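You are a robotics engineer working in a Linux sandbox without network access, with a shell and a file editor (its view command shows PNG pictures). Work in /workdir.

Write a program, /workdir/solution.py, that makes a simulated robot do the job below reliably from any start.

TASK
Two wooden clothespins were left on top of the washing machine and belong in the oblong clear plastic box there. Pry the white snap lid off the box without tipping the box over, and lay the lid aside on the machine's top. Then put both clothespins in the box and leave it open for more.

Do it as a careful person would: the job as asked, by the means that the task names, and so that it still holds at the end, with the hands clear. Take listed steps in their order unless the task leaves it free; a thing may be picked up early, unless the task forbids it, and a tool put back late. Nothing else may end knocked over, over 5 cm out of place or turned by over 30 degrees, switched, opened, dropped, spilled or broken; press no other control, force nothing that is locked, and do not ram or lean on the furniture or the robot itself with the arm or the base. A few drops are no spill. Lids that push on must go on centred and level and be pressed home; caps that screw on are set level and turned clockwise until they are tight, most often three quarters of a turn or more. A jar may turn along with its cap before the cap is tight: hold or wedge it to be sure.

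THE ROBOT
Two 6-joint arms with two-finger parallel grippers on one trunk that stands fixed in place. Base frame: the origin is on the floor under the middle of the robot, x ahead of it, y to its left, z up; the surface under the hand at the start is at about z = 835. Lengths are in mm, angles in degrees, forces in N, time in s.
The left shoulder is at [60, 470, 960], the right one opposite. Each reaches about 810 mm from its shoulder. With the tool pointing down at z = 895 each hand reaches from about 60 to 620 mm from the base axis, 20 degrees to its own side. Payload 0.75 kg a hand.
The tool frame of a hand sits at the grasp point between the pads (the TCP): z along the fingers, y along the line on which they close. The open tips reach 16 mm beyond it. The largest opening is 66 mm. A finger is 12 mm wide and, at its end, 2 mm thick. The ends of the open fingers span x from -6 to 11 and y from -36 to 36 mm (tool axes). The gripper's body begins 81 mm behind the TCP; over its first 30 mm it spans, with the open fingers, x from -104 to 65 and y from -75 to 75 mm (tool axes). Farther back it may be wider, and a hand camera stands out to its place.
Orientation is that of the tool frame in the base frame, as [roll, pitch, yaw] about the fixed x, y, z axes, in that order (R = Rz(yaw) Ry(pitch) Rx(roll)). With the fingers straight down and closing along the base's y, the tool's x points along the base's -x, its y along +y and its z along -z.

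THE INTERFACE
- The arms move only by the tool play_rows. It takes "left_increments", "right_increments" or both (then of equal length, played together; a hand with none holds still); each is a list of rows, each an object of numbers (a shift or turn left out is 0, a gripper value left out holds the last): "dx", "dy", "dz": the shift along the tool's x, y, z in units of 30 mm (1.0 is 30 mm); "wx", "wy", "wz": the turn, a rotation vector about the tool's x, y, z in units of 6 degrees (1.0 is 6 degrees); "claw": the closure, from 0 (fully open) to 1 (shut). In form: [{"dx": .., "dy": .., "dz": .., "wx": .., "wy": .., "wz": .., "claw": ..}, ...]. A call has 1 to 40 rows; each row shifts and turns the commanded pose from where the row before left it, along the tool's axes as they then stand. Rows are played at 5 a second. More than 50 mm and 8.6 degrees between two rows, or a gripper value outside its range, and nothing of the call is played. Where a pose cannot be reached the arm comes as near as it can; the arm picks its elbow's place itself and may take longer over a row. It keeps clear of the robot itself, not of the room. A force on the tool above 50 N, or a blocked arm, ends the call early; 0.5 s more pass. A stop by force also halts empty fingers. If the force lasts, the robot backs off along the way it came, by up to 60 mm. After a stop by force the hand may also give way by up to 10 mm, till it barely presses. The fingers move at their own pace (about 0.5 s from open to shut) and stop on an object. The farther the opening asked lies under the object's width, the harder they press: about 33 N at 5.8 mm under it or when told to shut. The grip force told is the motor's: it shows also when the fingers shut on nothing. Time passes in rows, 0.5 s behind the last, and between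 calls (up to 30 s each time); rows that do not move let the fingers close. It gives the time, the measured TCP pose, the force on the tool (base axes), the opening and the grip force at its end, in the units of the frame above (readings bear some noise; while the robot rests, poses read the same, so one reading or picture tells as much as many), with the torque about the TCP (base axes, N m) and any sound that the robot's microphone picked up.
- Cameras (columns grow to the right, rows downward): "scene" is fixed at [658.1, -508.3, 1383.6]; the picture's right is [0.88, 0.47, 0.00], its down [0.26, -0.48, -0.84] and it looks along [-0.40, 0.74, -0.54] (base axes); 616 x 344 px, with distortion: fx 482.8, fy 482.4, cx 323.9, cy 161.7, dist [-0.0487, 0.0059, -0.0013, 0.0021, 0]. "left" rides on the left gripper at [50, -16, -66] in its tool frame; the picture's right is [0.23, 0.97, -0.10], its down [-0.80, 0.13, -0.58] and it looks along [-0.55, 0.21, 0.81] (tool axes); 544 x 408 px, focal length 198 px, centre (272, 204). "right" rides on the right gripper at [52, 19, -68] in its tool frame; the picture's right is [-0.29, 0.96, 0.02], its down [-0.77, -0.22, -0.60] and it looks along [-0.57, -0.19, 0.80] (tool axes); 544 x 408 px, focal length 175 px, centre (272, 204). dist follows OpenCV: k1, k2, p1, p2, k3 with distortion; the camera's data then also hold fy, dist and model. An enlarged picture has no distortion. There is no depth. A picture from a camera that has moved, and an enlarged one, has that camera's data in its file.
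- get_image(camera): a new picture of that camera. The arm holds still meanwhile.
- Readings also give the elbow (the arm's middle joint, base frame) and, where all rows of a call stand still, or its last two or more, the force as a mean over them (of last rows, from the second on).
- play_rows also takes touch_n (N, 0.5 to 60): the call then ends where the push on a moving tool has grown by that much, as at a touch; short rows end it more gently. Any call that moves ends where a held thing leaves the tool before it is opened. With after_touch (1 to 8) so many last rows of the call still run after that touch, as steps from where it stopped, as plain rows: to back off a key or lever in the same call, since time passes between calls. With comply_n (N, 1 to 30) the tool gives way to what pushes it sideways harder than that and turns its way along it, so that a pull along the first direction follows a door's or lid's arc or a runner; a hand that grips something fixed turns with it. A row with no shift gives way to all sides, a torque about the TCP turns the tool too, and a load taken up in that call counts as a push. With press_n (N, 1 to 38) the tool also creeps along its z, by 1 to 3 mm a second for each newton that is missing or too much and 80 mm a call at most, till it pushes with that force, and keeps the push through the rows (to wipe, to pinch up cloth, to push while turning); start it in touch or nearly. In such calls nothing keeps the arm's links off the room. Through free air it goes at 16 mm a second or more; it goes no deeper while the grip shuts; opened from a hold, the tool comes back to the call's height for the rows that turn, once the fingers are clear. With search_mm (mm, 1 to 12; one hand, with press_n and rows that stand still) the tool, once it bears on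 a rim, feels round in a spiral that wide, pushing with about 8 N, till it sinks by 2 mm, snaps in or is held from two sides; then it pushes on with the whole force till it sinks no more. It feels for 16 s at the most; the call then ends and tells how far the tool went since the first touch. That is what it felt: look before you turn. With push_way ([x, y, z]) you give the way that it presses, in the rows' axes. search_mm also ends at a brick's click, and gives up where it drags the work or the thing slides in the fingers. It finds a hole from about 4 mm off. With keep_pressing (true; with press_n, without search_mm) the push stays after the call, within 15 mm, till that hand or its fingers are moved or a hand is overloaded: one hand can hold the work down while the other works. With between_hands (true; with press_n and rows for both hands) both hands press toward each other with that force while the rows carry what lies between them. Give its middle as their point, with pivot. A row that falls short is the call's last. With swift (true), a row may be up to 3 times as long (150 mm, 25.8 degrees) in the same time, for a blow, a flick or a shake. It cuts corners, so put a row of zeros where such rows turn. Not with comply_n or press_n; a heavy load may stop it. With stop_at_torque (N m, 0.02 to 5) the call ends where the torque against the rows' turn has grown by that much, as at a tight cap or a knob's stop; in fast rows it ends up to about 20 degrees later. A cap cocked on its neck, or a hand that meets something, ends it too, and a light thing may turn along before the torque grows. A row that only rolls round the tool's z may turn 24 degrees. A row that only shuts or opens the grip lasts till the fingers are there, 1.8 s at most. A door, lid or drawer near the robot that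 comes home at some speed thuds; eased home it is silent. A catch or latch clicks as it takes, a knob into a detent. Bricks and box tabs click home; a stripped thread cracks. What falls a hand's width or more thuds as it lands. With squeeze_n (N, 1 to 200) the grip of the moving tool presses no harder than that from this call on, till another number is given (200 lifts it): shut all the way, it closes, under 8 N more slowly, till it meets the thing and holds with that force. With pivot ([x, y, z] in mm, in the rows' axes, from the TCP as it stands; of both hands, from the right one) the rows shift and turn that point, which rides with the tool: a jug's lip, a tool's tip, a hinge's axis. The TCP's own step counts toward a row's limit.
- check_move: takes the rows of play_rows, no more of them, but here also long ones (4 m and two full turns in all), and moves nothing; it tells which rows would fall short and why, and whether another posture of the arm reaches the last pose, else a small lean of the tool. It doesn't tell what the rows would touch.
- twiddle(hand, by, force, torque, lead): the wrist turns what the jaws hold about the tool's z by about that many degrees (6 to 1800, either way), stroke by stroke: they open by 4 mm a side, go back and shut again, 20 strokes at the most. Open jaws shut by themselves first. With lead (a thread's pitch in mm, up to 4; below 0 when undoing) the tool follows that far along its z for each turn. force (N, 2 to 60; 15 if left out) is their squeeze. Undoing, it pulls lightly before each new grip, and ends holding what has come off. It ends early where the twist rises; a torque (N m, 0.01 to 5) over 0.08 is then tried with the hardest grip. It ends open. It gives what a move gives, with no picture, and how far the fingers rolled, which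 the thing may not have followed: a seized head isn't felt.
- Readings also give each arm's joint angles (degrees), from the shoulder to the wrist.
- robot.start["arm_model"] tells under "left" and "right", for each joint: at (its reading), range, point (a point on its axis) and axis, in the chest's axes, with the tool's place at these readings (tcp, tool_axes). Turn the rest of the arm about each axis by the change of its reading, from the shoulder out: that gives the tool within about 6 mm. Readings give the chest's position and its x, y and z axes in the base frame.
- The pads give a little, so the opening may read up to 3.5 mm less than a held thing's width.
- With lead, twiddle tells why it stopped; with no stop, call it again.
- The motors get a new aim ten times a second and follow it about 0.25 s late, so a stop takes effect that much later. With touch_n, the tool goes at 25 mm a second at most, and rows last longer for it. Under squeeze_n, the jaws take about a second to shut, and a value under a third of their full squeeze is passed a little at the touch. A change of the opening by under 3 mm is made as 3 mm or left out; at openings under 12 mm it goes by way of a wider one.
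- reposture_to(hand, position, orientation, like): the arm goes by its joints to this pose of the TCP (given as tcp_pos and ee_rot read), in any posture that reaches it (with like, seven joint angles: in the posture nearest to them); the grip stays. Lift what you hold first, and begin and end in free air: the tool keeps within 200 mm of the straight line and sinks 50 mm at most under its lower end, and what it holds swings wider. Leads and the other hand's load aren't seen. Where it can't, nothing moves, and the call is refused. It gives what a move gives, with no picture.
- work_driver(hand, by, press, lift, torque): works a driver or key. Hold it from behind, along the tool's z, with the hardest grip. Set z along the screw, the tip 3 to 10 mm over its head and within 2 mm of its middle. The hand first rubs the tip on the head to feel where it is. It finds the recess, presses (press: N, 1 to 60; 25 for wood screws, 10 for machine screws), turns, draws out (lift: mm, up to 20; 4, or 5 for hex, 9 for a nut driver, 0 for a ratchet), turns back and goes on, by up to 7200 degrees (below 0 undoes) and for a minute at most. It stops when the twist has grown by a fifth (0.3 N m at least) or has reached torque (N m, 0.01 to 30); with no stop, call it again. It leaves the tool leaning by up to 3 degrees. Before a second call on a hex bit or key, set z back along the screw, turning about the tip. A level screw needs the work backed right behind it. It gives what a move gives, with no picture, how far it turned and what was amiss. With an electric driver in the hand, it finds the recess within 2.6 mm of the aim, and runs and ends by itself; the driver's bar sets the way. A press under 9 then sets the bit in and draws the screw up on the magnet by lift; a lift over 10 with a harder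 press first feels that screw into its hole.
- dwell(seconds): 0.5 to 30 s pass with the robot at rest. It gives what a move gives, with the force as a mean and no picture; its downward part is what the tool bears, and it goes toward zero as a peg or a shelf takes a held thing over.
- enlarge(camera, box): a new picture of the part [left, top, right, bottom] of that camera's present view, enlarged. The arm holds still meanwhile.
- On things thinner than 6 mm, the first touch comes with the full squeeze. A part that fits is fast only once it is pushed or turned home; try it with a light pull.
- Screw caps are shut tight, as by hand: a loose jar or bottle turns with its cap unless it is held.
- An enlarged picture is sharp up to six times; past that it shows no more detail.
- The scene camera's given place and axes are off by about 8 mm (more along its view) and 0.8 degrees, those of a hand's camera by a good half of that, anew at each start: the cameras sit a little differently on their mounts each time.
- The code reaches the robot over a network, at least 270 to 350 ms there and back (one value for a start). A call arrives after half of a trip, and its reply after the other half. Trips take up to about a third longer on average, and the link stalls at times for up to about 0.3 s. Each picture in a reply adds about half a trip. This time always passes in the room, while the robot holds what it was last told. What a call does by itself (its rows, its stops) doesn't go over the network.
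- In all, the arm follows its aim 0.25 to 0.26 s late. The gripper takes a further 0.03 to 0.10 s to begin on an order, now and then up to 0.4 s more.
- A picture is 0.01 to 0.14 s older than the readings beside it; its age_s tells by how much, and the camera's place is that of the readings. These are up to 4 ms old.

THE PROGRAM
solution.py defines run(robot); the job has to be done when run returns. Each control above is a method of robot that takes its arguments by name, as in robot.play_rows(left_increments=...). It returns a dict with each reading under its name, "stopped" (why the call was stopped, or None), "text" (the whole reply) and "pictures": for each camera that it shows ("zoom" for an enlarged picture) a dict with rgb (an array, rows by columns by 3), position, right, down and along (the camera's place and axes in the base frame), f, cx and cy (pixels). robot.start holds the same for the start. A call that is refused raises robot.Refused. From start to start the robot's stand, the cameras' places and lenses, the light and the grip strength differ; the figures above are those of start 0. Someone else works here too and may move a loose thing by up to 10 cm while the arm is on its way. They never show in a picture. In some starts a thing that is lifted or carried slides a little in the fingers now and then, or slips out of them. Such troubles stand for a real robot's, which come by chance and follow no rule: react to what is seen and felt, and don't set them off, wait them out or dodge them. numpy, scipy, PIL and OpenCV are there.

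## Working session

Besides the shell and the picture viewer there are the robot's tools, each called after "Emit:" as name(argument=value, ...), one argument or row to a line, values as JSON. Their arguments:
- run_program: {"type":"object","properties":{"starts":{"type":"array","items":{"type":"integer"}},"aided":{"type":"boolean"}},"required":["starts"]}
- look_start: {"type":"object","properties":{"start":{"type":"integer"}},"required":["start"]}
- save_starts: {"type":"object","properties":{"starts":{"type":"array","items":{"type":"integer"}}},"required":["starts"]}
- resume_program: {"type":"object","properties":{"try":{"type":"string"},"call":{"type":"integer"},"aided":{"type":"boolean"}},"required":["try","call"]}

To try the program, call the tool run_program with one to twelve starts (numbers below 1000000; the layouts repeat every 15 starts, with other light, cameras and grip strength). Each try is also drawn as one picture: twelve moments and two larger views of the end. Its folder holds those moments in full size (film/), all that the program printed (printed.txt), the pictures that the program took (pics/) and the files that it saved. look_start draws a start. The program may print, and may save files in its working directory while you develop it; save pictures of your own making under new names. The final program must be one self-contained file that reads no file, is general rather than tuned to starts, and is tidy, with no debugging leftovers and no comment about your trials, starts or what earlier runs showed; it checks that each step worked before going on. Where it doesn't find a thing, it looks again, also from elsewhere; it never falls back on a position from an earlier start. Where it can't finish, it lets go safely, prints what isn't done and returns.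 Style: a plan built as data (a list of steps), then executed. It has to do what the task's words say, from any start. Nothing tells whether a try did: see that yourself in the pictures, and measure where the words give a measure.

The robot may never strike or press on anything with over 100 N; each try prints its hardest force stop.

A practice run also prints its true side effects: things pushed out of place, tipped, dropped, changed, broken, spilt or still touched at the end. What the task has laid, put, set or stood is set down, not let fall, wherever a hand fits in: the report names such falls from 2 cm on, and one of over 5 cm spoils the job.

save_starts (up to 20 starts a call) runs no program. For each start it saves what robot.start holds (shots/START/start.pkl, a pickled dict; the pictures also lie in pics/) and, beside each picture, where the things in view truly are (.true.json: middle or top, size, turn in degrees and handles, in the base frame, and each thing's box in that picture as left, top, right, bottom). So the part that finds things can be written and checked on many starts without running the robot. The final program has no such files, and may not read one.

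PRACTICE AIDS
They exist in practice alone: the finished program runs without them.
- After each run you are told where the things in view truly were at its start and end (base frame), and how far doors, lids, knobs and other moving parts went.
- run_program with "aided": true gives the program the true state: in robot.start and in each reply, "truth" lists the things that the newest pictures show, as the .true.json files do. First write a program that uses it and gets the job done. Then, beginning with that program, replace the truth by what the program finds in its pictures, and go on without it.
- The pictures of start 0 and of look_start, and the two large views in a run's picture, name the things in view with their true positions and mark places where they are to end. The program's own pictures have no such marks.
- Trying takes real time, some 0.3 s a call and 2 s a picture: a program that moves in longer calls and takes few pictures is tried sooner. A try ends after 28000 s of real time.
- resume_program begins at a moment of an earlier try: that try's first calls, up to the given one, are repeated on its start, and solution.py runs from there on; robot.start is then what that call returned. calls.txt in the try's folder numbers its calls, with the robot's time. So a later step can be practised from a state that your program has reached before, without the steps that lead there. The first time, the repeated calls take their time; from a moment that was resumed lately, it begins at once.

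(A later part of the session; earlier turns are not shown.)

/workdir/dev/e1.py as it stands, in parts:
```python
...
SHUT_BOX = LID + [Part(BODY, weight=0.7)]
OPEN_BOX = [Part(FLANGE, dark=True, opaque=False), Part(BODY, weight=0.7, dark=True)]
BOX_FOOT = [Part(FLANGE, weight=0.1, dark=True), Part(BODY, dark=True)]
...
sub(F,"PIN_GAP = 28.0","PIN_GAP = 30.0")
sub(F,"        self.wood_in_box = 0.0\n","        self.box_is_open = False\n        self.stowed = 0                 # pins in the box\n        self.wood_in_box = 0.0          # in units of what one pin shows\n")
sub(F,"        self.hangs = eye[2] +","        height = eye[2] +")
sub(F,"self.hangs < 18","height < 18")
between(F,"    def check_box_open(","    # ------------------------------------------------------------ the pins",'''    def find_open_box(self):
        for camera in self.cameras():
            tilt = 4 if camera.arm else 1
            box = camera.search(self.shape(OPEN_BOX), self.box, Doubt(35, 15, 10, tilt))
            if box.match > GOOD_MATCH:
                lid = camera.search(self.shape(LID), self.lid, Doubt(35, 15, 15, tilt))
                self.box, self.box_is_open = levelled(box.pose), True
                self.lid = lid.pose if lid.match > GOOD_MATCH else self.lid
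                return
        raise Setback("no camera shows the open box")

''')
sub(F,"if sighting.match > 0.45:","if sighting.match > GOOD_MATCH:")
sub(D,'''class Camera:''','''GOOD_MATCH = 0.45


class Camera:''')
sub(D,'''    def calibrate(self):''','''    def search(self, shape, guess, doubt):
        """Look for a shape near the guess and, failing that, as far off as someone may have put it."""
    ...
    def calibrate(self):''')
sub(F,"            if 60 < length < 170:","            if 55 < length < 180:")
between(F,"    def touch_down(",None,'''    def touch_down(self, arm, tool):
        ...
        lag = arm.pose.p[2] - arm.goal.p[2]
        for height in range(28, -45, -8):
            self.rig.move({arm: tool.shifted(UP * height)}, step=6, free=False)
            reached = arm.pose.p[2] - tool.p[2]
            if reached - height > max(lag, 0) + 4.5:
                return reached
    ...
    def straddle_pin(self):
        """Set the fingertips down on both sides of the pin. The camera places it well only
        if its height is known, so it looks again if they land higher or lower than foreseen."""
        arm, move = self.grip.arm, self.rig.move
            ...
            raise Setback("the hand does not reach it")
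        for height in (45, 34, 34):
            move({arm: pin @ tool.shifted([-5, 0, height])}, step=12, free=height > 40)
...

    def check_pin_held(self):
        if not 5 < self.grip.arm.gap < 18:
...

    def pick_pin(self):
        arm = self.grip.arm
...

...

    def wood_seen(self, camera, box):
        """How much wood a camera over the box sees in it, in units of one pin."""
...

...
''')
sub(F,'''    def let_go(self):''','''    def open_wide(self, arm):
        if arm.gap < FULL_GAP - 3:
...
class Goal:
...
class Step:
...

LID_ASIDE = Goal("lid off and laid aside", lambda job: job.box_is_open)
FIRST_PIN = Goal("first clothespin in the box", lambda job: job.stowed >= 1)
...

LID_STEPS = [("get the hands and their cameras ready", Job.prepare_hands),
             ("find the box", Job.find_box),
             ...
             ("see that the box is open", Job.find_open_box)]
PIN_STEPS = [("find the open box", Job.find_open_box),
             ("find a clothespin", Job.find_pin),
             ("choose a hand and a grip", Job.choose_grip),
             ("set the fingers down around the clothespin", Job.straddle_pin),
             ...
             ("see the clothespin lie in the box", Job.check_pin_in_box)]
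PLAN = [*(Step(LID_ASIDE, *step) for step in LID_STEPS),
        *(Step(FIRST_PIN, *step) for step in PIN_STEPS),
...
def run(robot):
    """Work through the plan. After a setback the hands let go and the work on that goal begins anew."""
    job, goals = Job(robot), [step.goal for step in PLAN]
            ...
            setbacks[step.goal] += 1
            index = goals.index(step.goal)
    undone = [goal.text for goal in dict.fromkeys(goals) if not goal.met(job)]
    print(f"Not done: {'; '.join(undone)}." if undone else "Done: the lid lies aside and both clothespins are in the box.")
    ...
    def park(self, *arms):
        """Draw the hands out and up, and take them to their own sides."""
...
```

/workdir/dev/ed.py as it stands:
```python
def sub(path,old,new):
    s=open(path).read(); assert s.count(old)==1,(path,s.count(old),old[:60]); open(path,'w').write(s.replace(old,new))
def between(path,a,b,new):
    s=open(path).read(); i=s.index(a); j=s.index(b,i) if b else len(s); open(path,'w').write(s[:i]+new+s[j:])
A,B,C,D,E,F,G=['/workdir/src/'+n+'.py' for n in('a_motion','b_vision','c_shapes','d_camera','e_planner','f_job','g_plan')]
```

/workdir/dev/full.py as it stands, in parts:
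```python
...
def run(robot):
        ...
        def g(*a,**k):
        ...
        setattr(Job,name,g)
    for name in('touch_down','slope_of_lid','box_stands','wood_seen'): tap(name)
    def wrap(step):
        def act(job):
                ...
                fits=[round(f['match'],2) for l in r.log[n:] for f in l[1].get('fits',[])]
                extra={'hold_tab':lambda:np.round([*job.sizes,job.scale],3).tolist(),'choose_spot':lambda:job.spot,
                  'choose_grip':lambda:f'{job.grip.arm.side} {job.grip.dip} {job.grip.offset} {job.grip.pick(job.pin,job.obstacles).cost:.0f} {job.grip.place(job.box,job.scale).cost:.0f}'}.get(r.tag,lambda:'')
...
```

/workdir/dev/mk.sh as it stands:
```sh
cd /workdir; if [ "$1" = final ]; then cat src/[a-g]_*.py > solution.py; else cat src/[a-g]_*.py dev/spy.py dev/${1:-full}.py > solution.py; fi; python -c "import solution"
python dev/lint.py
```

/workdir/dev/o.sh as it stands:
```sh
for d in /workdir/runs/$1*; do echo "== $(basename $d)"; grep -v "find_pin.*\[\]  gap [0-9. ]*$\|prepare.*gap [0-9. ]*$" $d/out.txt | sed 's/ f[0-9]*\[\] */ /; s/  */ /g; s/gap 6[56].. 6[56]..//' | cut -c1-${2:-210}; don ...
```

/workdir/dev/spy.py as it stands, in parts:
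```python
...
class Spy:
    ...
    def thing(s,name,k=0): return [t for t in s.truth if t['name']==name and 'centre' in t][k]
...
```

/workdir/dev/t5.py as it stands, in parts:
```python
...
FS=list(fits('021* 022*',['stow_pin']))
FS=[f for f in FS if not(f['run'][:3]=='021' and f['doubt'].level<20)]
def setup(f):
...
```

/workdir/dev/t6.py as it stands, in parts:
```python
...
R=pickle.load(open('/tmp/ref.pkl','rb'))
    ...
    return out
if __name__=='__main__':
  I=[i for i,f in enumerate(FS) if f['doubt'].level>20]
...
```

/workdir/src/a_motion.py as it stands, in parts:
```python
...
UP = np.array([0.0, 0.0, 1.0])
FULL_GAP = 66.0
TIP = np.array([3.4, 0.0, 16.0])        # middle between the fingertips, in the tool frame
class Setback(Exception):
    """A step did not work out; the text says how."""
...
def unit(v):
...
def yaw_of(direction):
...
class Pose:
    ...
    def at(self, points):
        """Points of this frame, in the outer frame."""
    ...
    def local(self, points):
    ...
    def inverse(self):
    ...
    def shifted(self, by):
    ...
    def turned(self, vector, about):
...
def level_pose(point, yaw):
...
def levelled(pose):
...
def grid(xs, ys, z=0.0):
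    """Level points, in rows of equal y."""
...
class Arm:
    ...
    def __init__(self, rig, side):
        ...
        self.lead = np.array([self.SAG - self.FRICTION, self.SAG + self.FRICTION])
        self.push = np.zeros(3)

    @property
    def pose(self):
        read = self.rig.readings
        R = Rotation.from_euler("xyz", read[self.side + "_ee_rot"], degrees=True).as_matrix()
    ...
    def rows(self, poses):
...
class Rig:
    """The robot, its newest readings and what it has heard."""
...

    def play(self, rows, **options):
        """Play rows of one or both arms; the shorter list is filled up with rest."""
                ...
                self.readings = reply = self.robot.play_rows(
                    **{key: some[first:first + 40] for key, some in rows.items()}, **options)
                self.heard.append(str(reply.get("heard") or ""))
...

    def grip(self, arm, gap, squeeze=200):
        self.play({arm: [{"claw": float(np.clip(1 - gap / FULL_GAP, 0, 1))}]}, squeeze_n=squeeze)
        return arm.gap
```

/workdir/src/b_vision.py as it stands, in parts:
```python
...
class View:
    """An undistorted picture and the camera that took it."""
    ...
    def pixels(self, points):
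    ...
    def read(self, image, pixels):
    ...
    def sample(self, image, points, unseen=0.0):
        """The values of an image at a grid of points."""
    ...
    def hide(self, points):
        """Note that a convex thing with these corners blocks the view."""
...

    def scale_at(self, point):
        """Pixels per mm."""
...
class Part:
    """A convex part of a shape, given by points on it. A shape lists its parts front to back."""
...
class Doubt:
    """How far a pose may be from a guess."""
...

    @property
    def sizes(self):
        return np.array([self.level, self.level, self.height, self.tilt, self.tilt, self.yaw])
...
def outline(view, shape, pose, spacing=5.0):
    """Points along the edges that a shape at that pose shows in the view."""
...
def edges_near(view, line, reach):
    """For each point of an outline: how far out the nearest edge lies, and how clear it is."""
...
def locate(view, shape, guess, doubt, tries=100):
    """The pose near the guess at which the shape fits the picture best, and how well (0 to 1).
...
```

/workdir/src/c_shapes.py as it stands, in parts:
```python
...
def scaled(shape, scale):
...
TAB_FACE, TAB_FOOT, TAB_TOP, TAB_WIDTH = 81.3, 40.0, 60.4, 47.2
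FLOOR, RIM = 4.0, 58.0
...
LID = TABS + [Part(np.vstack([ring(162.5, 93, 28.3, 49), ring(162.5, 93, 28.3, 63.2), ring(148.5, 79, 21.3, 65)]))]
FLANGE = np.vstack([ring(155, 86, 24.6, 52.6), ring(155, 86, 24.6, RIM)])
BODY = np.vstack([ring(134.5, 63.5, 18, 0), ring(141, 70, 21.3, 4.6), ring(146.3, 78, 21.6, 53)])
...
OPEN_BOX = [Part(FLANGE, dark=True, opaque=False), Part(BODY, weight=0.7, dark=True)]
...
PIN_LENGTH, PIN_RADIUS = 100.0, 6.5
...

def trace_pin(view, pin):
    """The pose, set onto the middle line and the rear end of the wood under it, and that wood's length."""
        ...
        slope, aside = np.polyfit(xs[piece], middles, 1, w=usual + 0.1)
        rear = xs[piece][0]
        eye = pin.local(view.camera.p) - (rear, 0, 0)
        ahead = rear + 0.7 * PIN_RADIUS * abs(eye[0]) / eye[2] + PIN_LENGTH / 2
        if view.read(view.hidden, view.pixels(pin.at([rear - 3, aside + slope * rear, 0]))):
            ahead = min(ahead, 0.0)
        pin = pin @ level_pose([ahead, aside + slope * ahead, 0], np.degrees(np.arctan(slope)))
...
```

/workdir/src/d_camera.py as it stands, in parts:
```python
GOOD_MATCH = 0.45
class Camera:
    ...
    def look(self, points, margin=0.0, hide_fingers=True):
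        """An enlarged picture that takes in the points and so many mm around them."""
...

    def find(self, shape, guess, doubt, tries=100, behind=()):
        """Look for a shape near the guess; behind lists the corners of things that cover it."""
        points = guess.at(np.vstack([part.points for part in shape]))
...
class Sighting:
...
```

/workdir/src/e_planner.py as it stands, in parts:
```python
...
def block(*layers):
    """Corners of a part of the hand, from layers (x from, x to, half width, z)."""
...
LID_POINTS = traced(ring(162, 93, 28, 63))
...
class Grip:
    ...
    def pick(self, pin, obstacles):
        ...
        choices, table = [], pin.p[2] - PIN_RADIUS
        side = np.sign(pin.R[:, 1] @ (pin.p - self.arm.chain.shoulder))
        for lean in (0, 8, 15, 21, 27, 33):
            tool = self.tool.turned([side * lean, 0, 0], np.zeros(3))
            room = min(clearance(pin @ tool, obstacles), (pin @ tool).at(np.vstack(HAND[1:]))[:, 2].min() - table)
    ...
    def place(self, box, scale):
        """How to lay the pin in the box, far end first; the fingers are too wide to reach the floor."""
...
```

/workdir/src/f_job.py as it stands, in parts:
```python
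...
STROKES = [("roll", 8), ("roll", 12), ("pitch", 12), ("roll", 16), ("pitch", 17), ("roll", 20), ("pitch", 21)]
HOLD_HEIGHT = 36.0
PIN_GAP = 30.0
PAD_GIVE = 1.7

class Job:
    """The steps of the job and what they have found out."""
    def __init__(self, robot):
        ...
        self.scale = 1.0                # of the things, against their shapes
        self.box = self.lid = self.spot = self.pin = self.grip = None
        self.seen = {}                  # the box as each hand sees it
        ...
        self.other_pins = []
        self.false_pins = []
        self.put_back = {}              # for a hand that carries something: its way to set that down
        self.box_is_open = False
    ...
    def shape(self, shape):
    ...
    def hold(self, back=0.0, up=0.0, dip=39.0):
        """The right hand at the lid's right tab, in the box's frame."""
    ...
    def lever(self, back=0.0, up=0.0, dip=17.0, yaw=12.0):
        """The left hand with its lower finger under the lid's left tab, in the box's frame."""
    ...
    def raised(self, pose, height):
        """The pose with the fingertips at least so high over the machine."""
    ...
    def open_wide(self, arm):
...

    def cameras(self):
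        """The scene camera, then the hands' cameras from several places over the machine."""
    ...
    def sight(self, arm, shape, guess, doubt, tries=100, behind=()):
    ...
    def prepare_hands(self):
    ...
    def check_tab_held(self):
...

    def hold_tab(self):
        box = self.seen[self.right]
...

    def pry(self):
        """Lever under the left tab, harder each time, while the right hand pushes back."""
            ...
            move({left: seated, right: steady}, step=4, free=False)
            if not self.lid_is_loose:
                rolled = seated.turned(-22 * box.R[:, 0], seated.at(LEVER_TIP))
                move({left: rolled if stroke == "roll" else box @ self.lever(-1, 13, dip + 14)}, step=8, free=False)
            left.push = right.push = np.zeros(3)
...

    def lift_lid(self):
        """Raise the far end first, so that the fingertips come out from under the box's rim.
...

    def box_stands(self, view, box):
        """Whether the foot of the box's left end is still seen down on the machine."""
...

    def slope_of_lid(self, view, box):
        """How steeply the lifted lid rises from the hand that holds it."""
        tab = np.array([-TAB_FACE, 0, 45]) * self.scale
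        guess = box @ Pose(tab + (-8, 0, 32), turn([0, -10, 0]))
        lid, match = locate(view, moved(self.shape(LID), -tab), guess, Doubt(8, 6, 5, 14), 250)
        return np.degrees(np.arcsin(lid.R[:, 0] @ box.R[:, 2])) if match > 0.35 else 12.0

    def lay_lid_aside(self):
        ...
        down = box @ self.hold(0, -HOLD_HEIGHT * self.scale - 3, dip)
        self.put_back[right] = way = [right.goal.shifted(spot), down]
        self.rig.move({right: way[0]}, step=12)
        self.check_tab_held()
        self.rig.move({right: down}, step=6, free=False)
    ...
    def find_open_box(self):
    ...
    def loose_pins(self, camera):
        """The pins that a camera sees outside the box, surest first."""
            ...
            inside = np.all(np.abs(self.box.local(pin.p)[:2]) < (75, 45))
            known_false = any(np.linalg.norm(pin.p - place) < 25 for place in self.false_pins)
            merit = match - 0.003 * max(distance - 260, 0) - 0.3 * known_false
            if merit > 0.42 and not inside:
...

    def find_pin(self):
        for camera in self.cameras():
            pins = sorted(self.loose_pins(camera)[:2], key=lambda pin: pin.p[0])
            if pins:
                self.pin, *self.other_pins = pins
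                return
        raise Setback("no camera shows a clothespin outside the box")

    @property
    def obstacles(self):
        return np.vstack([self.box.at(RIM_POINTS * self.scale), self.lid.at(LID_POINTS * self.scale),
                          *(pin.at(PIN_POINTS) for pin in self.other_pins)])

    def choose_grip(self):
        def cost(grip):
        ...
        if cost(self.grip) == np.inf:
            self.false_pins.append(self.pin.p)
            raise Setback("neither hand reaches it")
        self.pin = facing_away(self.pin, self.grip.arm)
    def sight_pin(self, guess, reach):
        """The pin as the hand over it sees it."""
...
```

```bash
cd /workdir/dev; cat > t7.py <<'E'
from t6 import *
def groups(v,sh,p,sign):
    l=outline(v,sh,p); o,c=edges_near(v,l,2); m=c*np.exp(-(o/1.5)**2); q=p.local(l.points)
    end=(q[:,0]*sign>60)&(np.abs(q[:,1])<36)
    return [(m*l.weights)[k].sum()/(l.weights[k].sum()+5) for k in(end,~end&(q[:,1]>0),~end&(q[:,1]<0))]
def one(i):
    f=FS[i]; g,s=setup(f); v=f['view']; v.hidden|=cv2.dilate((v.wood>.5).astype(np.uint8),np.ones((9,9),np.uint8))
    sh=scaled([replace(p,dark=False) for p in OPEN_BOX],s); ref=Pose(*R[i][0]); out=[]
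    for k in range(6):
        d=np.random.default_rng(k+10*i).uniform(-1,1,4)*(20,20,15,5)
        if k>=2: d[:2]=unit(d[:2])*(40+12*k)
        gg=level_pose(ref.p+d[:3],yaw_of(ref.R[:,0])+d[3])
        p,m=locate(v,sh,gg,Doubt(30,22,8,6),300); e=ref.local(p.at([30,0,50]))-[30,0,50]
        out.append([i,k,np.linalg.norm(e),*e,100*m,100*outline(v,sh,p).seen,*np.multiply(100,groups(v,sh,p,1 if f['cam']=='left' else -1))])
    return out
if __name__=='__main__':
    I=[i for i,f in enumerate(FS) if f['doubt'].level>20]
    with Pool(2) as P: r=np.array(P.map(one,I)).reshape(-1,11).round().astype(int)
    fa=r[r[:,2]>10]; tr=r[r[:,2]<5]; print(len(fa),len(tr)); print(fa[np.argsort(-fa[:,6])[:14]]); print(np.percentile(tr[:,6:],[0,5,50],axis=0)); print(np.sort(fa[:,8:].min(1))[::-1][:12],np.sort(tr[:,8:].min(1))[:12])
E
OMP_NUM_THREADS=1 python t7.py
```

```text
85 72
[[  16    4  131  -29  127   17   90    8    0    0   71]
 [  18    4  122    8  116   39   85    8    0    0   68]
 [  18    5  127    1  124   25   84    8    0    0   68]
 [  23    3  129    2  127   22   78    9    0    6   65]
 [  30    3  130  -11  127   24   78   10    0   12   68]
 [  21    4  133  -14  131   13   75   12    0   24   69]
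 [  34    2   23  -12    6  -19   64   66   55   80   31]
 [  34    3   24  -12    6  -19   63   66   55   80   32]
 [   1    4  126  -62 -105   32   62   14   50   34    0]
 [  18    2   19   -8    6  -16   61   34   46   61    0]
 [   7    3   53  -53    0    2   61   38    0   58   58]
 [   5    2   23   23    0   -1   60   38    0   67   46]
 [  36    5  144   -5 -143  -14   60   53   35   66   49]
 [  16    2   24  -13    6  -19   60   32   44   59    0]]
[[58.  32.  42.  61.   1. ]
 [59.  48.5 46.  63.  35. ]
 [66.5 56.  55.5 74.  46. ]]
[49 48 48 48 42 42 38 36 36 35 34 34] [ 1 28 28 35 35 35 35 38 39 39 39 39]
```

```bash
cd /workdir/dev && cat > e3.py <<'E'
from ed import *
sub(C,"OPEN_BOX = [Part(FLANGE, dark=True, opaque=False), Part(BODY, weight=0.7, dark=True)]","OPEN_BOX = [Part(FLANGE, opaque=False), Part(BODY, weight=0.7)]")
sub(C,'''        rear = xs[piece][0]
''','''        rear, front = xs[piece][[0, -1]]
''')
sub(C,"ahead = min(ahead, 0.0)","ahead = min(ahead, front - PIN_LENGTH / 2)")
sub(B,'''    def scale_at(''','''    def hide_wood(self):
        self.hidden |= cv2.dilate((self.wood > 0.5).astype(np.uint8), np.ones((9, 9), np.uint8))

    def scale_at(''')
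between(D,"    def find(","    def calibrate(",'''    def find(self, shape, guess, doubt, tries=100, prepare=None):
        """Look for a shape near the guess; prepare may hide parts of the picture first."""
        points = guess.at(np.vstack([part.points for part in shape]))
        view = self.look(points, margin=min(doubt.level + 5, 120))
        if prepare:
            prepare(view)
        pose, match = locate(view, shape, guess, doubt, tries)
        near = np.all(np.abs(pose.p - guess.p) < doubt.sizes[:3] + 20)
        return Sighting(pose, near * match * min(outline(view, shape, pose).seen / 0.45, 1.0), view)

    def search(self, shape, guess, doubt, prepare=None):
        """Look for a shape near the guess and, failing that, as far off as someone may have put it."""
        sighting = self.find(shape, guess, doubt, 200, prepare)
        if sighting.match < GOOD_MATCH + 0.1:
            afar = self.find(shape, guess, replace(doubt, level=130, yaw=45), 900, prepare)
            return max(sighting, afar, key=lambda found: found.match)
        return sighting

''')
sub(A,'''        self.push = np.zeros(3)

    @property
    def pose''','''        self.push = np.zeros(3)
        self.gripping = False

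    @property
    def pose''')
sub(A,'''    def grip(self, arm, gap, squeeze=200):
        self.play({arm: [{"claw": float(np.clip(1 - gap / FULL_GAP, 0, 1))}]}, squeeze_n=squeeze)
''','''    def grip(self, arm, gap):
        """Set the fingers to a gap; 0 grips. Gives the gap that they reach."""
        self.play({arm: [{"claw": float(np.clip(1 - gap / FULL_GAP, 0, 1))}]})
        arm.gripping = gap == 0
''')
sub(A,"    def play(self, rows, **options):","    def play(self, rows):")
sub(A,"for key, some in rows.items()}, **options)","for key, some in rows.items()}, squeeze_n=200)")
between(F,"    def let_go(","    def cameras(",'''    def release(self, arm):
        """Open a little, then half as much again: fingers that press outward on the box's rim
        would take the box along. If the rim stops them early, try higher up."""
        wanted = arm.gap + 9
        for _ in range(3):
            opened = self.rig.grip(arm, wanted)
            self.rig.grip(arm, opened - 4)
            if opened > wanted - 2:
                break
            self.rig.move({arm: arm.goal.shifted(UP * 8)}, step=5, free=False)
        self.put_back.pop(arm, None)

    def let_go(self):
        """Set down what the hands carry, open them and take them clear."""
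        for arm in self.arms:
            arm.push = np.zeros(3)
        for arm in self.arms * 2:
            way = self.put_back.pop(arm, None)
            with suppress(Setback):
                if way and arm.gap > 6:
                    self.rig.move({arm: way}, step=8, free=False)
            with suppress(Setback):
                if arm.gap > 35:
                    self.open_wide(arm)
                elif arm.gripping:
                    self.release(arm)
        for arm in self.arms * 2:
            with suppress(Setback):
                self.park(arm)

''')
sub(F,'"""Open a little, then half as much again: fingers','"""Open a little and ease off again: fingers')
sub(F,'''tries=100, behind=()):
        sighting = self.eye[arm].find(shape, guess, doubt, tries, behind)''','''tries=100, prepare=None):
        sighting = self.eye[arm].find(shape, guess, doubt, tries, prepare)''')
between(F,"    def find_open_box(","    # ------------------------------------------------------------ the pins",'''    def find_open_box(self):
        def hide_others(view):
            view.hide_wood()
            if lid.match > GOOD_MATCH:
                view.hide(self.lid.at(LID_POINTS * self.scale))

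        for camera in self.cameras():
            tilt = 4 if camera.arm else 1
            lid = camera.search(self.shape(LID), self.lid, Doubt(35, 20, 15, tilt))
            self.lid = lid.pose if lid.match > GOOD_MATCH else self.lid
            box = camera.search(self.shape(OPEN_BOX), self.box, Doubt(35, 20, 10, tilt), hide_others)
            if box.match > GOOD_MATCH:
                self.box, self.box_is_open = levelled(box.pose), True
                return
        raise Setback("no camera shows the open box")

''')
sub(F,"        self.false_pins = []\n","        self.tried = []                 # places where a hand has gone for a pin\n")
sub(F,'''            known_false = any(np.linalg.norm(pin.p - place) < 25 for place in self.false_pins)
''','')
sub(F," - 0.3 * known_false","")
between(F,"    def find_pin(","    @property\n    def obstacles",'''    def find_pin(self):
        """The nearer pin goes first, unless a hand has gone for it twice in vain."""
        def rank(pin):
            return sum(np.linalg.norm(pin.p - place) < 30 for place in self.tried) // 2

        for camera in self.cameras():
            pins = sorted(self.loose_pins(camera), key=rank)[:2]
            if pins:
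                self.pin, *self.other_pins = sorted(pins, key=lambda pin: (rank(pin), pin.p[0]))
                self.tried.append(self.pin.p)
                return
        raise Setback("no camera shows a clothespin outside the box")

''')
sub(F,'''            self.false_pins.append(self.pin.p)
            raise Setback("neither''','''            raise Setback("neither''')
sub(F,'''        self.false_pins.append(self.pin.p)
''','')
sub(F,"if 55 < length < 180:","if 45 < length < 180:")
sub(F,"range(28, -45, -8)","range(26, -45, -7)")
sub(F,"max(lag, 0) + 4.5","max(lag, 0) + 5")
between(F,"        for height in (45, 34, 34):","    def check_pin_held(",'''        for _ in range(4):
            move({arm: pin @ tool.shifted([-8, 0, 43])}, step=12, free=False)
            self.open_wide(arm)
            aimed, pin = pin, self.sight_pin(pin, 35)
            if np.linalg.norm(pin.p - aimed.p) < 22:
                self.rig.grip(arm, PIN_GAP)
                miss = self.touch_down(arm, pin @ tool) + 2
                pin = pin.shifted(UP * miss)
                if abs(miss) < 9:
                    self.put_back[arm] = [pin @ tool.shifted(UP * 120), pin @ tool.shifted(UP * -3)]
                    return
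        raise Setback("the fingertips do not land where they should")

''')
sub(F,"so it looks again if they land higher or lower than foreseen.","so it looks again if they land higher or lower than foreseen.")
between(F,"    def pick_pin(","    def wood_seen(",'''    def overhang(self):
        """How far the held pin stands out behind the fingertips."""
        arm = self.grip.arm
        behind = (arm.pose @ self.grip.tool.inverse()).at(grid(-self.grip.offset - np.arange(80), np.arange(-12, 13)))
        view = self.eye[arm].look(behind[12], margin=15)
        wood = view.sample(view.wood, behind, unseen=1.0).sum(0) > 3
        return np.argmin(np.r_[wood, False]) - 0.5 * PIN_RADIUS

    def pick_pin(self):
        arm = self.grip.arm
        above, down = self.put_back[arm]
        self.rig.grip(arm, 0)
        self.check_pin_held()
        self.rig.move({arm: [down.shifted(UP * 10), above]}, step=12, free=False)
        self.check_pin_held()
        overhang = self.overhang()
        if overhang > PIN_LENGTH / 2:
            raise Setback("the fingers hold it by the wrong end")
        self.grip = replace(self.grip, offset=np.clip(PIN_LENGTH / 2 - overhang, 0, self.grip.offset + 8))

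    def over_box(self, box, tool, height):
        """The tool's pose so much higher, shifted along the box till its camera has the near end well in view."""
        arm, tool = self.grip.arm, tool.shifted(UP * height)
        eye, ray = (tool @ self.eye[arm].mount).p, tool.R[:, 2]
        aim = eye[0] + ray[0] / ray[2] * (RIM * self.scale - eye[2])
        return box @ tool.shifted([80 * arm.sign - aim, 0, 0])

    def stow_pin(self):
        arm, move = self.grip.arm, self.rig.move
        box, tool = self.box, self.grip.place(self.box, self.scale).tool
        if tool is None:
            raise Setback("the hand does not reach into the box")
        for height, doubt in ((120, Doubt(30, 22, 8, 6)), (80, Doubt(14, 12, 3, 3))):
            move({arm: self.over_box(box, tool, height)}, step=14)
            self.check_pin_held()
            sighting = self.sight(arm, self.shape(OPEN_BOX), box, doubt, 600, View.hide_wood)
            box = sighting.pose
            if sighting.view.pixels(box.at([72 * arm.sign, 0, RIM]))[1] < 0:
                raise Setback("the box's near end is not in view")
            tool = self.grip.place(box, self.scale).tool or tool
        self.seen[arm], self.put_back[arm] = box, []
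        move({arm: [box @ tool.shifted(UP * 62), box @ tool.shifted(UP * -2)]}, step=6, free=False)
        self.release(arm)
        move({arm: [box @ tool.shifted(UP * 55), self.over_box(box, tool, 110)]}, step=10, free=False)

''')
E
python e3.py; sed -i "s/'box_stands','wood_seen')/'box_stands','wood_seen','overhang')/" full.py; cd ..; sh dev/mk.sh; grep -n "squeeze" src/*.py
```

```text
undefined set() set() unused {'thing', 'time'}
src/a_motion.py:262:                    **{key: some[first:first + 40] for key, some in rows.items()}, squeeze_n=200)
```

Emit:
run_program(
  starts=[17,20,21,25,12],
  aided=true,
)

```text
start 17: the program ran to its end; ended at 184 s after 83 calls; force stops 0; side effects: none; picture: runs/023_start17/film.png
truly, at the start (base frame, mm): food box middle [434.0, -131.0, 887.0], turned 85.0 degrees; wooden clothespin middle [488.0, 38.0, 864.0], turned 85.0 degrees; wooden clothespin middle [573.0, 15.0, 864.0], turned -178.0 degrees; lid middle [434.0, -131.0, 915.0], turned 85.0 degrees; washing machine program dial middle [312.0, -96.0, 784.0], turned to -0.0 degrees (shut 0.0, open 315.0); washing machine soap drawer middle [418.0, 77.0, 777.0], slid to 0.0 (shut 0.0, open 200.0); washing machine power button middle [308.0, -251.0, 768.0], slid to -0.0 (shut 0.0, open 2.0); tumble dryer start button middle [330.0, 274.0, 768.0], slid to -0.0 (shut 0.0, open 2.0)
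truly, at the end (base frame, mm): food box middle [427.0, -124.0, 887.0], turned 82.0 degrees; wooden clothespin middle [423.0, -133.0, 868.0], turned 77.0 degrees; food box top [427.0, -124.0, 861.0], turned 82.0 degrees; wooden clothespin middle [451.0, -126.0, 868.0], turned 83.0 degrees; washing machine power button middle [308.0, -251.0, 768.0], slid to -0.0 (shut 0.0, open 2.0); washing machine start button middle [300.0, -356.0, 768.0], slid to -0.0 (shut 0.0, open 2.0); washing machine program dial middle [312.0, -96.0, 784.0], turned to -0.0 degrees (shut 0.0, open 315.0); washing machine soap drawer middle [418.0, 77.0, 777.0], slid to 0.0 (shut 0.0, open 200.0); lid middle [557.0, -158.0, 875.0], turned 86.0 degrees; tumble dryer program dial middle [343.0, 534.0, 784.0], turned to -0.0 degrees (shut 0.0, open 315.0)
truly, parts that move: washing machine program dial turns from 0 (shut) to 315 (open) degrees: -0 at the start, -0 to -0 on the way, -0 at the end; washing machine soap drawer slides from 0 (shut) to 200 (open) mm: 0 at the start, 0 to 0 on the way, 0 at the end; washing machine power button slides from 0 (shut) to 2 (open) mm: -0 at the start, -0 to -0 on the way, -0 at the end; tumble dryer start button slides from 0 (shut) to 2 (open) mm: -0 at the start, -0 to -0 on the way, -0 at the end; washing machine start button slides from 0 (shut) to 2 (open) mm: -0 at the start, -0 to -0 on the way, -0 at the end; washing machine drum turns from 0 (shut) to 120 (open) degrees: -0 at the start, -0 to -0 on the way, -0 at the end; tumble dryer program dial turns from 0 (shut) to 315 (open) degrees: -0 at the start, -0 to -0 on the way, -0 at the end
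Done: the lid lies aside and both clothespins are in the box.

start 20: the program ran to its end; ended at 200 s after 103 calls; force stops 0; side effects: none; picture: runs/023_start20/film.png
truly, at the start (base frame, mm): food box middle [466.0, -48.0, 873.0], turned 91.0 degrees; wooden clothespin middle [502.0, 125.0, 851.0], turned 91.0 degrees; wooden clothespin middle [598.0, 135.0, 851.0], turned -159.0 degrees; lid middle [466.0, -48.0, 900.0], turned 91.0 degrees; washing machine program dial middle [341.0, -25.0, 771.0], turned to -0.0 degrees (shut 0.0, open 315.0); washing machine power button middle [352.0, -180.0, 755.0], slid to -0.0 (shut 0.0, open 2.0); washing machine soap drawer middle [429.0, 157.0, 764.0], slid to 0.0 (shut 0.0, open 200.0)
truly, at the end (base frame, mm): food box middle [466.0, -60.0, 873.0], turned 94.0 degrees; wooden clothespin middle [470.0, -69.0, 855.0], turned 93.0 degrees; food box top [466.0, -60.0, 849.0], turned 94.0 degrees; wooden clothespin middle [468.0, -77.0, 868.0], turned 98.0 degrees; washing machine power button middle [352.0, -180.0, 755.0], slid to -0.0 (shut 0.0, open 2.0); washing machine soap drawer middle [429.0, 157.0, 764.0], slid to 0.0 (shut 0.0, open 200.0); washing machine program dial middle [341.0, -25.0, 771.0], turned to -0.0 degrees (shut 0.0, open 315.0)
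truly, parts that move: washing machine program dial turns from 0 (shut) to 315 (open) degrees: -0 at the start, -0 to -0 on the way, -0 at the end; washing machine power button slides from 0 (shut) to 2 (open) mm: -0 at the start, -0 to -0 on the way, -0 at the end; washing machine soap drawer slides from 0 (shut) to 200 (open) mm: 0 at the start, 0 to 0 on the way, 0 at the end; tumble dryer start button slides from 0 (shut) to 2 (open) mm: -0 at the start, -0 to -0 on the way, -0 at the end; washing machine start button slides from 0 (shut) to 2 (open) mm: -0 at the start, -0 to -0 on the way, -0 at the end; washing machine drum turns from 0 (shut) to 120 (open) degrees: -0 at the start, -0 to -0 on the way, -0 at the end; tumble dryer program dial turns from 0 (shut) to 315 (open) degrees: -0 at the start, -0 to -0 on the way, -0 at the end
Done: the lid lies aside and both clothespins are in the box.

start 21: the program ran to its end; ended at 200 s after 92 calls; force stops 0; side effects: none; picture: runs/023_start21/film.png
truly, at the start (base frame, mm): food box middle [438.0, -86.0, 871.0], turned 92.0 degrees; wooden clothespin middle [472.0, 88.0, 849.0], turned 92.0 degrees; wooden clothespin middle [564.0, 85.0, 849.0], turned 178.0 degrees; lid middle [438.0, -86.0, 898.0], turned 92.0 degrees; washing machine soap drawer middle [398.0, 118.0, 762.0], slid to 0.0 (shut 0.0, open 200.0); washing machine power button middle [327.0, -220.0, 753.0], slid to -0.0 (shut 0.0, open 2.0); washing machine program dial middle [313.0, -65.0, 769.0], turned to -0.0 degrees (shut 0.0, open 315.0)
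truly, at the end (base frame, mm): food box middle [436.0, -85.0, 871.0], turned 93.0 degrees; wooden clothespin middle [438.0, -88.0, 853.0], turned 92.0 degrees; food box top [436.0, -85.0, 846.0], turned 93.0 degrees; wooden clothespin middle [441.0, -99.0, 865.0], turned 91.0 degrees; washing machine power button middle [327.0, -220.0, 753.0], slid to -0.0 (shut 0.0, open 2.0); washing machine program dial middle [313.0, -65.0, 769.0], turned to -0.0 degrees (shut 0.0, open 315.0); washing machine soap drawer middle [398.0, 118.0, 762.0], slid to 0.0 (shut 0.0, open 200.0); lid middle [562.0, -77.0, 859.0], turned 92.0 degrees; tumble dryer program dial middle [272.0, 564.0, 769.0], turned to -0.0 degrees (shut 0.0, open 315.0)
truly, parts that move: washing machine soap drawer slides from 0 (shut) to 200 (open) mm: 0 at the start, 0 to 0 on the way, 0 at the end; washing machine power button slides from 0 (shut) to 2 (open) mm: -0 at the start, -0 to -0 on the way, -0 at the end; washing machine program dial turns from 0 (shut) to 315 (open) degrees: -0 at the start, -0 to -0 on the way, -0 at the end; tumble dryer start button slides from 0 (shut) to 2 (open) mm: -0 at the start, -0 to -0 on the way, -0 at the end; washing machine start button slides from 0 (shut) to 2 (open) mm: -0 at the start, -0 to -0 on the way, -0 at the end; tumble dryer program dial turns from 0 (shut) to 315 (open) degrees: -0 at the start, -0 to -0 on the way, -0 at the end; washing machine door turns from 0 (shut) to 130 (open) degrees: 0 at the start, 0 to 0 on the way, 0 at the end
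Could not set the fingers down around the clothespin: the hand's camera does not see it where it was.
Done: the lid lies aside and both clothespins are in the box.

start 25: the program ran to its end; ended at 180 s after 84 calls; force stops 0; side effects: none; picture: runs/023_start25/film.png
truly, at the start (base frame, mm): food box middle [454.0, -101.0, 874.0], turned 85.0 degrees; wooden clothespin middle [508.0, 68.0, 852.0], turned 85.0 degrees; wooden clothespin middle [605.0, 56.0, 852.0], turned -176.0 degrees; lid middle [454.0, -101.0, 902.0], turned 85.0 degrees; washing machine program dial middle [332.0, -66.0, 772.0], turned to -0.0 degrees (shut 0.0, open 315.0); washing machine power button middle [328.0, -222.0, 756.0], slid to -0.0 (shut 0.0, open 2.0); washing machine soap drawer middle [438.0, 106.0, 765.0], slid to 0.0 (shut 0.0, open 200.0); washing machine start button middle [320.0, -326.0, 756.0], slid to -0.0 (shut 0.0, open 2.0)
truly, at the end (base frame, mm): food box middle [445.0, -97.0, 874.0], turned 90.0 degrees; wooden clothespin middle [449.0, -111.0, 856.0], turned 90.0 degrees; food box top [445.0, -97.0, 849.0], turned 90.0 degrees; wooden clothespin middle [452.0, -113.0, 869.0], turned 91.0 degrees; washing machine power button middle [328.0, -222.0, 756.0], slid to -0.0 (shut 0.0, open 2.0); washing machine start button middle [320.0, -326.0, 756.0], slid to -0.0 (shut 0.0, open 2.0); washing machine program dial middle [332.0, -66.0, 772.0], turned to -0.0 degrees (shut 0.0, open 315.0); washing machine soap drawer middle [438.0, 106.0, 765.0], slid to 0.0 (shut 0.0, open 200.0); lid middle [582.0, -101.0, 863.0], turned 85.0 degrees
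truly, parts that move: washing machine program dial turns from 0 (shut) to 315 (open) degrees: -0 at the start, -0 to -0 on the way, -0 at the end; washing machine power button slides from 0 (shut) to 2 (open) mm: -0 at the start, -0 to -0 on the way, -0 at the end; washing machine soap drawer slides from 0 (shut) to 200 (open) mm: 0 at the start, 0 to 0 on the way, 0 at the end; washing machine start button slides from 0 (shut) to 2 (open) mm: -0 at the start, -0 to -0 on the way, -0 at the end; tumble dryer start button slides from 0 (shut) to 2 (open) mm: -0 at the start, -0 to -0 on the way, -0 at the end; washing machine drum turns from 0 (shut) to 120 (open) degrees: -0 at the start, -0 to -0 on the way, -0 at the end
Done: the lid lies aside and both clothespins are in the box.

start 12: the program ran to its end; ended at 197 s after 92 calls; force stops 0; side effects: none; picture: runs/023_start12/film.png
truly, at the start (base frame, mm): food box middle [480.0, -64.0, 880.0], turned 93.0 degrees; wooden clothespin middle [510.0, 111.0, 858.0], turned 93.0 degrees; wooden clothespin middle [605.0, 119.0, 858.0], turned -166.0 degrees; lid middle [480.0, -64.0, 908.0], turned 93.0 degrees; washing machine program dial middle [355.0, -46.0, 778.0], turned to -0.0 degrees (shut 0.0, open 315.0); washing machine power button middle [372.0, -200.0, 762.0], slid to -0.0 (shut 0.0, open 2.0); washing machine soap drawer middle [436.0, 140.0, 771.0], slid to 0.0 (shut 0.0, open 200.0); washing machine start button middle [378.0, -305.0, 762.0], slid to -0.0 (shut 0.0, open 2.0)
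truly, at the end (base frame, mm): food box middle [483.0, -60.0, 880.0], turned 91.0 degrees; wooden clothespin middle [496.0, -60.0, 862.0], turned 86.0 degrees; food box top [483.0, -60.0, 855.0], turned 91.0 degrees; wooden clothespin middle [494.0, -69.0, 875.0], turned 94.0 degrees; washing machine power button middle [372.0, -200.0, 762.0], slid to -0.0 (shut 0.0, open 2.0); washing machine start button middle [378.0, -305.0, 762.0], slid to -0.0 (shut 0.0, open 2.0); tumble dryer power button middle [315.0, 428.0, 762.0], slid to -0.0 (shut 0.0, open 2.0); washing machine program dial middle [355.0, -46.0, 778.0], turned to -0.0 degrees (shut 0.0, open 315.0); washing machine soap drawer middle [436.0, 140.0, 771.0], slid to 0.0 (shut 0.0, open 200.0)
truly, parts that move: washing machine program dial turns from 0 (shut) to 315 (open) degrees: -0 at the start, -0 to -0 on the way, -0 at the end; washing machine power button slides from 0 (shut) to 2 (open) mm: -0 at the start, -0 to -0 on the way, -0 at the end; washing machine soap drawer slides from 0 (shut) to 200 (open) mm: 0 at the start, 0 to 0 on the way, 0 at the end; washing machine start button slides from 0 (shut) to 2 (open) mm: -0 at the start, -0 to -0 on the way, -0 at the end; tumble dryer start button slides from 0 (shut) to 2 (open) mm: -0 at the start, -0 to -0 on the way, -0 at the end; tumble dryer power button slides from 0 (shut) to 2 (open) mm: -0 at the start, -0 to -0 on the way, -0 at the end
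Done: the lid lies aside and both clothespins are in the box.
```

```bash
cd /workdir
cp -r src /tmp/src_023; sh dev/o.sh 023 140 | grep "==\|straddle\|pick_pin\|stow\|check_pin\|choose_grip\|find_open" | sed 's/^#[0-9-]* t[0-9]* //; s/gap [0-9. ]*//; s/box\[.*//; s/_pin//; s/_in_box//; s/find_open_box/open/; s/choose_grip//; s/ f[0-9]*\[/[/' | tr '\n' ' ' | sed 's/==/\n==/g; s/  */ /g'
```

```text
== 023_start12 open[0.88, 0.74] open[0.89, 0.73] left 52 30 0 12 straddle[97, 101] touch=7.0 pick overh=28.0 stow[0.71, 0.67] check wood_=0.95 open[0.89, 0.72] left 52 30 1 12 straddle[149, 147, 149, 117, 124] touch=29.0 touch=-1.6 pick overh=29.0 stow[0.7, 0.64] check wood_=1.41 
== 023_start17 open[0.89, 0.65] open[0.89, 0.66] left 48 30 0 22 straddle[112, 116] touch=-1.58 pick overh=29.0 stow[0.65, 0.59] check wood_=0.88 open[0.89, 0.68] left 52 30 3 21 straddle[104, 107] touch=1.25 pick overh=26.0 stow[0.62, 0.65] check wood_=1.65 
== 023_start20 open[0.86, 0.67] open[0.86, 0.67] left 57 30 0 11 straddle[116, 81, 123, 108] touch=7.0 touch=-1.7 pick overh=26.0 stow[0.58, 0.54] check wood_=0.93 open[0.85, 0.7] left 57 30 0 11 straddle[115, 124, 108] touch=9.0 touch=-1.9 pick overh=24.0 stow[0.58, 0.55] check wood_=1.29 
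== 023_start21 open[0.87, 0.62] open[0.87, 0.59] left 64 30 0 10 straddle[109] open[0.87, 0.59] right 88 16 2 8 straddle[102, 104] touch=2.95 pick overh=37.0 stow[0.67, 0.66] check wood_=0.93 open[0.87, 0.61] left 64 30 0 10 straddle[102, 105] touch=0.61 pick overh=21.0 stow[0.6, 0.57] check wood_=1.69 
== 023_start25 open[0.72, 0.75] open[0.73, 0.74] left 48 30 0 15 straddle[125, 126] touch=1.63 pick overh=36.0 stow[0.67, 0.72] check wood_=0.59 open[0.73, 0.73] left 52 30 1 16 straddle[91, 90] touch=-9.0 pick overh=17.0 stow[0.69, 0.66] check wood_=1.4 
```

```bash
cd /workdir/dev && cat > e4.py <<'E'
from ed import *
sub(C,'''def trace_pin(view, pin):''','''def overlap(view, pin, end):
    """How much too far out a slanting view shows the end of a pin that seems to lie at that x."""
    eye = pin.local(view.camera.p)
    return 0.7 * PIN_RADIUS * abs(eye[0] - end) / eye[2]


def trace_pin(view, pin):''')
between(C,"        eye = pin.local(view.camera.p) - (rear","        if view.read(","        ahead = rear + overlap(view, pin, rear) + PIN_LENGTH / 2\n")
between(F,"        arm = self.grip.arm\n        behind = ","    def pick_pin(",'''        arm, offset = self.grip.arm, self.grip.offset
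        pin = arm.pose @ self.grip.tool.inverse()
        behind = pin.at(grid(-offset - np.arange(80), np.arange(-12, 13)))
        view = self.eye[arm].look(behind[12], margin=15)
        length = np.argmin([*(view.sample(view.wood, behind, unseen=1.0).sum(0) > 3), False])
        return length - overlap(view, pin, -offset - length)

''')
sub(E,'''        side = np.sign(pin.R[:, 1] @ (pin.p - self.arm.chain.shoulder))
        for lean in (0, 8, 15, 21, 27, 33):
            tool = self.tool.turned([side * lean, 0, 0], np.zeros(3))''','''        for lean in (0, 8, -8, 15, -15, 21, -21, 27, -27, 33, -33):
            tool = self.tool.turned([lean, 0, 0], np.zeros(3))''')
between(F,"    def hold_tab(","    def pry(",'''    def take_tab(self, lid):
        self.rig.move({self.right: [lid @ self.hold(15), lid @ self.hold()]}, step=5, free=False)
        self.rig.grip(self.right, 0)
        self.check_tab_held()

    def hold_box(self):
        self.take_tab(self.seen[self.right])
        self.scale = np.median([*self.sizes, (self.right.gap + PAD_GIVE) / TAB_WIDTH])
        self.seen[self.right] = self.right.goal @ self.hold().inverse()

''')
sub(F,'''        if not self.lid_is_loose:
            raise Setback("the lid did not pop")
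''','''        if not self.lid_is_loose:
            print("The lid was not heard to pop; a short lift will tell whether it is loose.")
''')
between(F,"    def lift_lid(","    def box_stands(",'''    def find_lid(self):
        guess = self.box.shifted(self.box.R @ self.spot / 2 - UP * 15)
        for camera in self.cameras():
            sighting = camera.find(self.shape(LID), guess, Doubt(130, 35, 30, 15), 3000)
            if sighting.match > GOOD_MATCH:
                return camera.find(self.shape(LID), sighting.pose, Doubt(15, 20, 5, 20), 400).pose
        raise Setback("no camera shows the lid")

    def retake_lid(self):
        """If the right hand has lost the lid, take it again, unless it has come to lie on the machine."""
        left, right = self.arms
        if right.gripping:
            return
        lid = self.lid = self.find_lid()
        if self.lid_lies_flat:
            self.check_lid_aside()
            return
        self.rig.move({left: self.seen[left] @ self.lever(85, 90, 21, 0), right: lid @ self.hold(85, 115)})
        self.prepare_hands()
        lid = self.sight(right, self.shape(LID), lid, Doubt(30, 25, 8, 10), 400).pose
        self.rig.move({right: lid @ self.hold(32, 10)}, step=15)
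        self.take_tab(self.sight(right, self.shape(LID), lid, Doubt(15, 15, 2, 2)).pose)

    def lift_lid(self):
        """Raise the far end first, so that the fingertips come out from under the box's rim.
        If the box comes along, set it down and take the tab less deeply."""
        left, right, box = self.left, self.right, self.seen[self.left]
        tipped = self.hold().turned([0, -9, 0], np.array([-76, 0, 42]) * self.scale)
        for _ in range(3 if self.lid_is_loose else 1):
            lid = right.goal @ self.hold().inverse()
            way = [lid @ pose for pose in (self.hold(), tipped, tipped.shifted([-6, 0, 12]), self.hold(*LIFTED))]
            self.put_back[right] = way[::-1]
            self.rig.move({right: way[1:], left: box @ self.lever(70, 35)}, step=5, free=False)
            self.check_tab_held()
            view = self.eye[left].look(box.at(block((-85, 85, 50, 0), (-85, 85, 50, 140))), margin=10)
            if self.box_stands(view, box):
                self.lid, self.lid_slope = lid, self.slope_of_lid(view, box @ self.seen[right].inverse() @ lid)
                return
            self.rig.move({right: self.put_back.pop(right)}, step=5, free=False)
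            self.rig.grip(right, right.gap + 10)
            self.rig.move({right: lid @ self.hold(3.5, 1)}, step=5, free=False)
            self.rig.grip(right, 0)
            self.check_tab_held()
        self.rig.heard, self.lid = [], None
        raise Setback("the box does not stay behind")

''')
sub(F,'''    def slope_of_lid(self, view, box):
        """How steeply the lifted lid rises from the hand that holds it."""''','''    def slope_of_lid(self, view, seat):
        """How steeply the lid, lifted from that seat, rises from the hand that holds it."""''')
sub(F,"guess = box @ Pose(tab + (-8, 0, 32)","guess = seat @ Pose(tab + (-LIFTED[0], 0, LIFTED[1])")
sub(F,"lid.R[:, 0] @ box.R[:, 2]","lid.R[:, 0] @ seat.R[:, 2]")
sub(F,"HOLD_HEIGHT = 36.0\n","HOLD_HEIGHT = 36.0\nLIFTED = (8.0, 32.0, 35.0)                      # the hand that has lifted the lid: back, up, dip\n")
sub(F,'''        self.put_back[right] = way = [right.goal.shifted(spot), down]
        self.rig.move({right: way[0]}, step=12)
''','''        above = self.raised(box @ self.hold(*LIFTED), right.goal.at(TIP)[2] - self.box.p[2])
        self.put_back[right] = [above, down]
        self.rig.move({right: [self.raised(right.goal, above.at(TIP)[2] - self.box.p[2]), above]}, step=12)
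''')
sub(F,"                self.box, self.box_is_open = levelled(box.pose), True\n","                self.box = levelled(box.pose)\n")
sub(F,"        self.box_is_open = False\n","        self.lid_is_aside = False\n")
sub(F,"self.box = self.lid = self.spot = ","self.box = self.overview = self.lid = self.lid_slope = self.spot = ")
sub(F,'''    # ------------------------------------------------------------ the pins''','''    @property
    def lid_lies_flat(self):
        return self.lid.at([0, 0, TAB_FOOT * self.scale])[2] < self.box.p[2] + 22 and self.lid.R[2, 2] > 0.97

    def check_lid_aside(self):
        self.find_open_box()
        self.lid_is_aside = self.lid_lies_flat
        if not self.lid_is_aside:
            raise Setback("the lid does not lie flat on the machine")

    # ------------------------------------------------------------ the pins''')
sub(F,'''                self.tried.append(self.pin.p)
                return
''','''                self.tried.append(self.pin.p)
                return
            if camera.arm and self.tried and self.wood_seen(camera, self.box) > 1.2:
                self.stowed = 2
                return
''')
sub(F,'''unless a hand has gone for it twice in vain."""''','''unless a hand has gone for it twice in vain.
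        One that has slipped from the fingers may already be in the box."""''')
sub(G,'''LID_ASIDE = Goal("lid off and laid aside", lambda job: job.box_is_open)''','''LID_LOOSE = Goal("lid pried loose", lambda job: job.lid_is_loose or job.lid is not None)
LID_ASIDE = Goal("lid laid aside", lambda job: job.lid_is_aside)''')
between(G,"LID_STEPS = ","PIN_STEPS = ",'''PRY_STEPS = [("get the hands and their cameras ready", Job.prepare_hands),
             ("find the box", Job.find_box),
             ("choose a free place for the lid", Job.choose_spot),
             ("bring the hands to the box's ends", Job.close_in),
             ("take hold of the lid's right tab", Job.hold_box),
             ("pry the lid loose", Job.pry)]
LID_STEPS = [("have the lid in hand", Job.retake_lid),
             ("lift the lid off", Job.lift_lid),
             ("lay the lid aside", Job.lay_lid_aside),
             ("see the lid lie beside the open box", Job.check_lid_aside)]
''')
sub(G,"PLAN = [*(Step(LID_ASIDE","PLAN = [*(Step(LID_LOOSE, *step) for step in PRY_STEPS),\n        *(Step(LID_ASIDE")
sub(G,"            index = goals.index(step.goal)\n","            index = 0\n")
sub(G,'"""Work through the plan. After a setback the hands let go and the work on that goal begins anew."""','"""Work through the steps whose goals are not yet met. After a setback, let go and begin anew."""')
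E
python e4.py; sed -i "s/hold_tab/hold_box/g" full.py
cat > slip.py <<'E'
_move=Rig.move; _n=Counter()
def move(self,goals,step=25.0,free=True):
    """test only: open the fingers part of the way"""
    tag=SPY.tag; _n[tag]+=1; k=int(abs(self.start['left_tcp_pos'][0]*10))
    if _n[tag]==1 and tag in('lay_lid_aside','stow_pin'):
        (arm,g),=goals.items(); g=g[-1] if isinstance(g,list) else g; o=arm.goal
        y=round(SPY.thing('food box')['centre'][0]); lid,pin=CASES[min(CASES,key=lambda c:abs(c-y))]
        part=lid if tag=='lay_lid_aside' else pin
        _move(self,{arm:Pose(o.p+(g.p-o.p)*part,o.R)},step); self.grip(arm,arm.gap+12); self.grip(arm,0)
    _move(self,goals,step,free)
Rig.move=move
CASES={414:(0.02,0.3),436:(0.25,0.7),402:(0.45,1.0),463:(0.7,0.5)}
E
cat full.py >> slip.py; cd ..; sh dev/mk.sh slip
```

```text
undefined set() set() unused {'time'}
```

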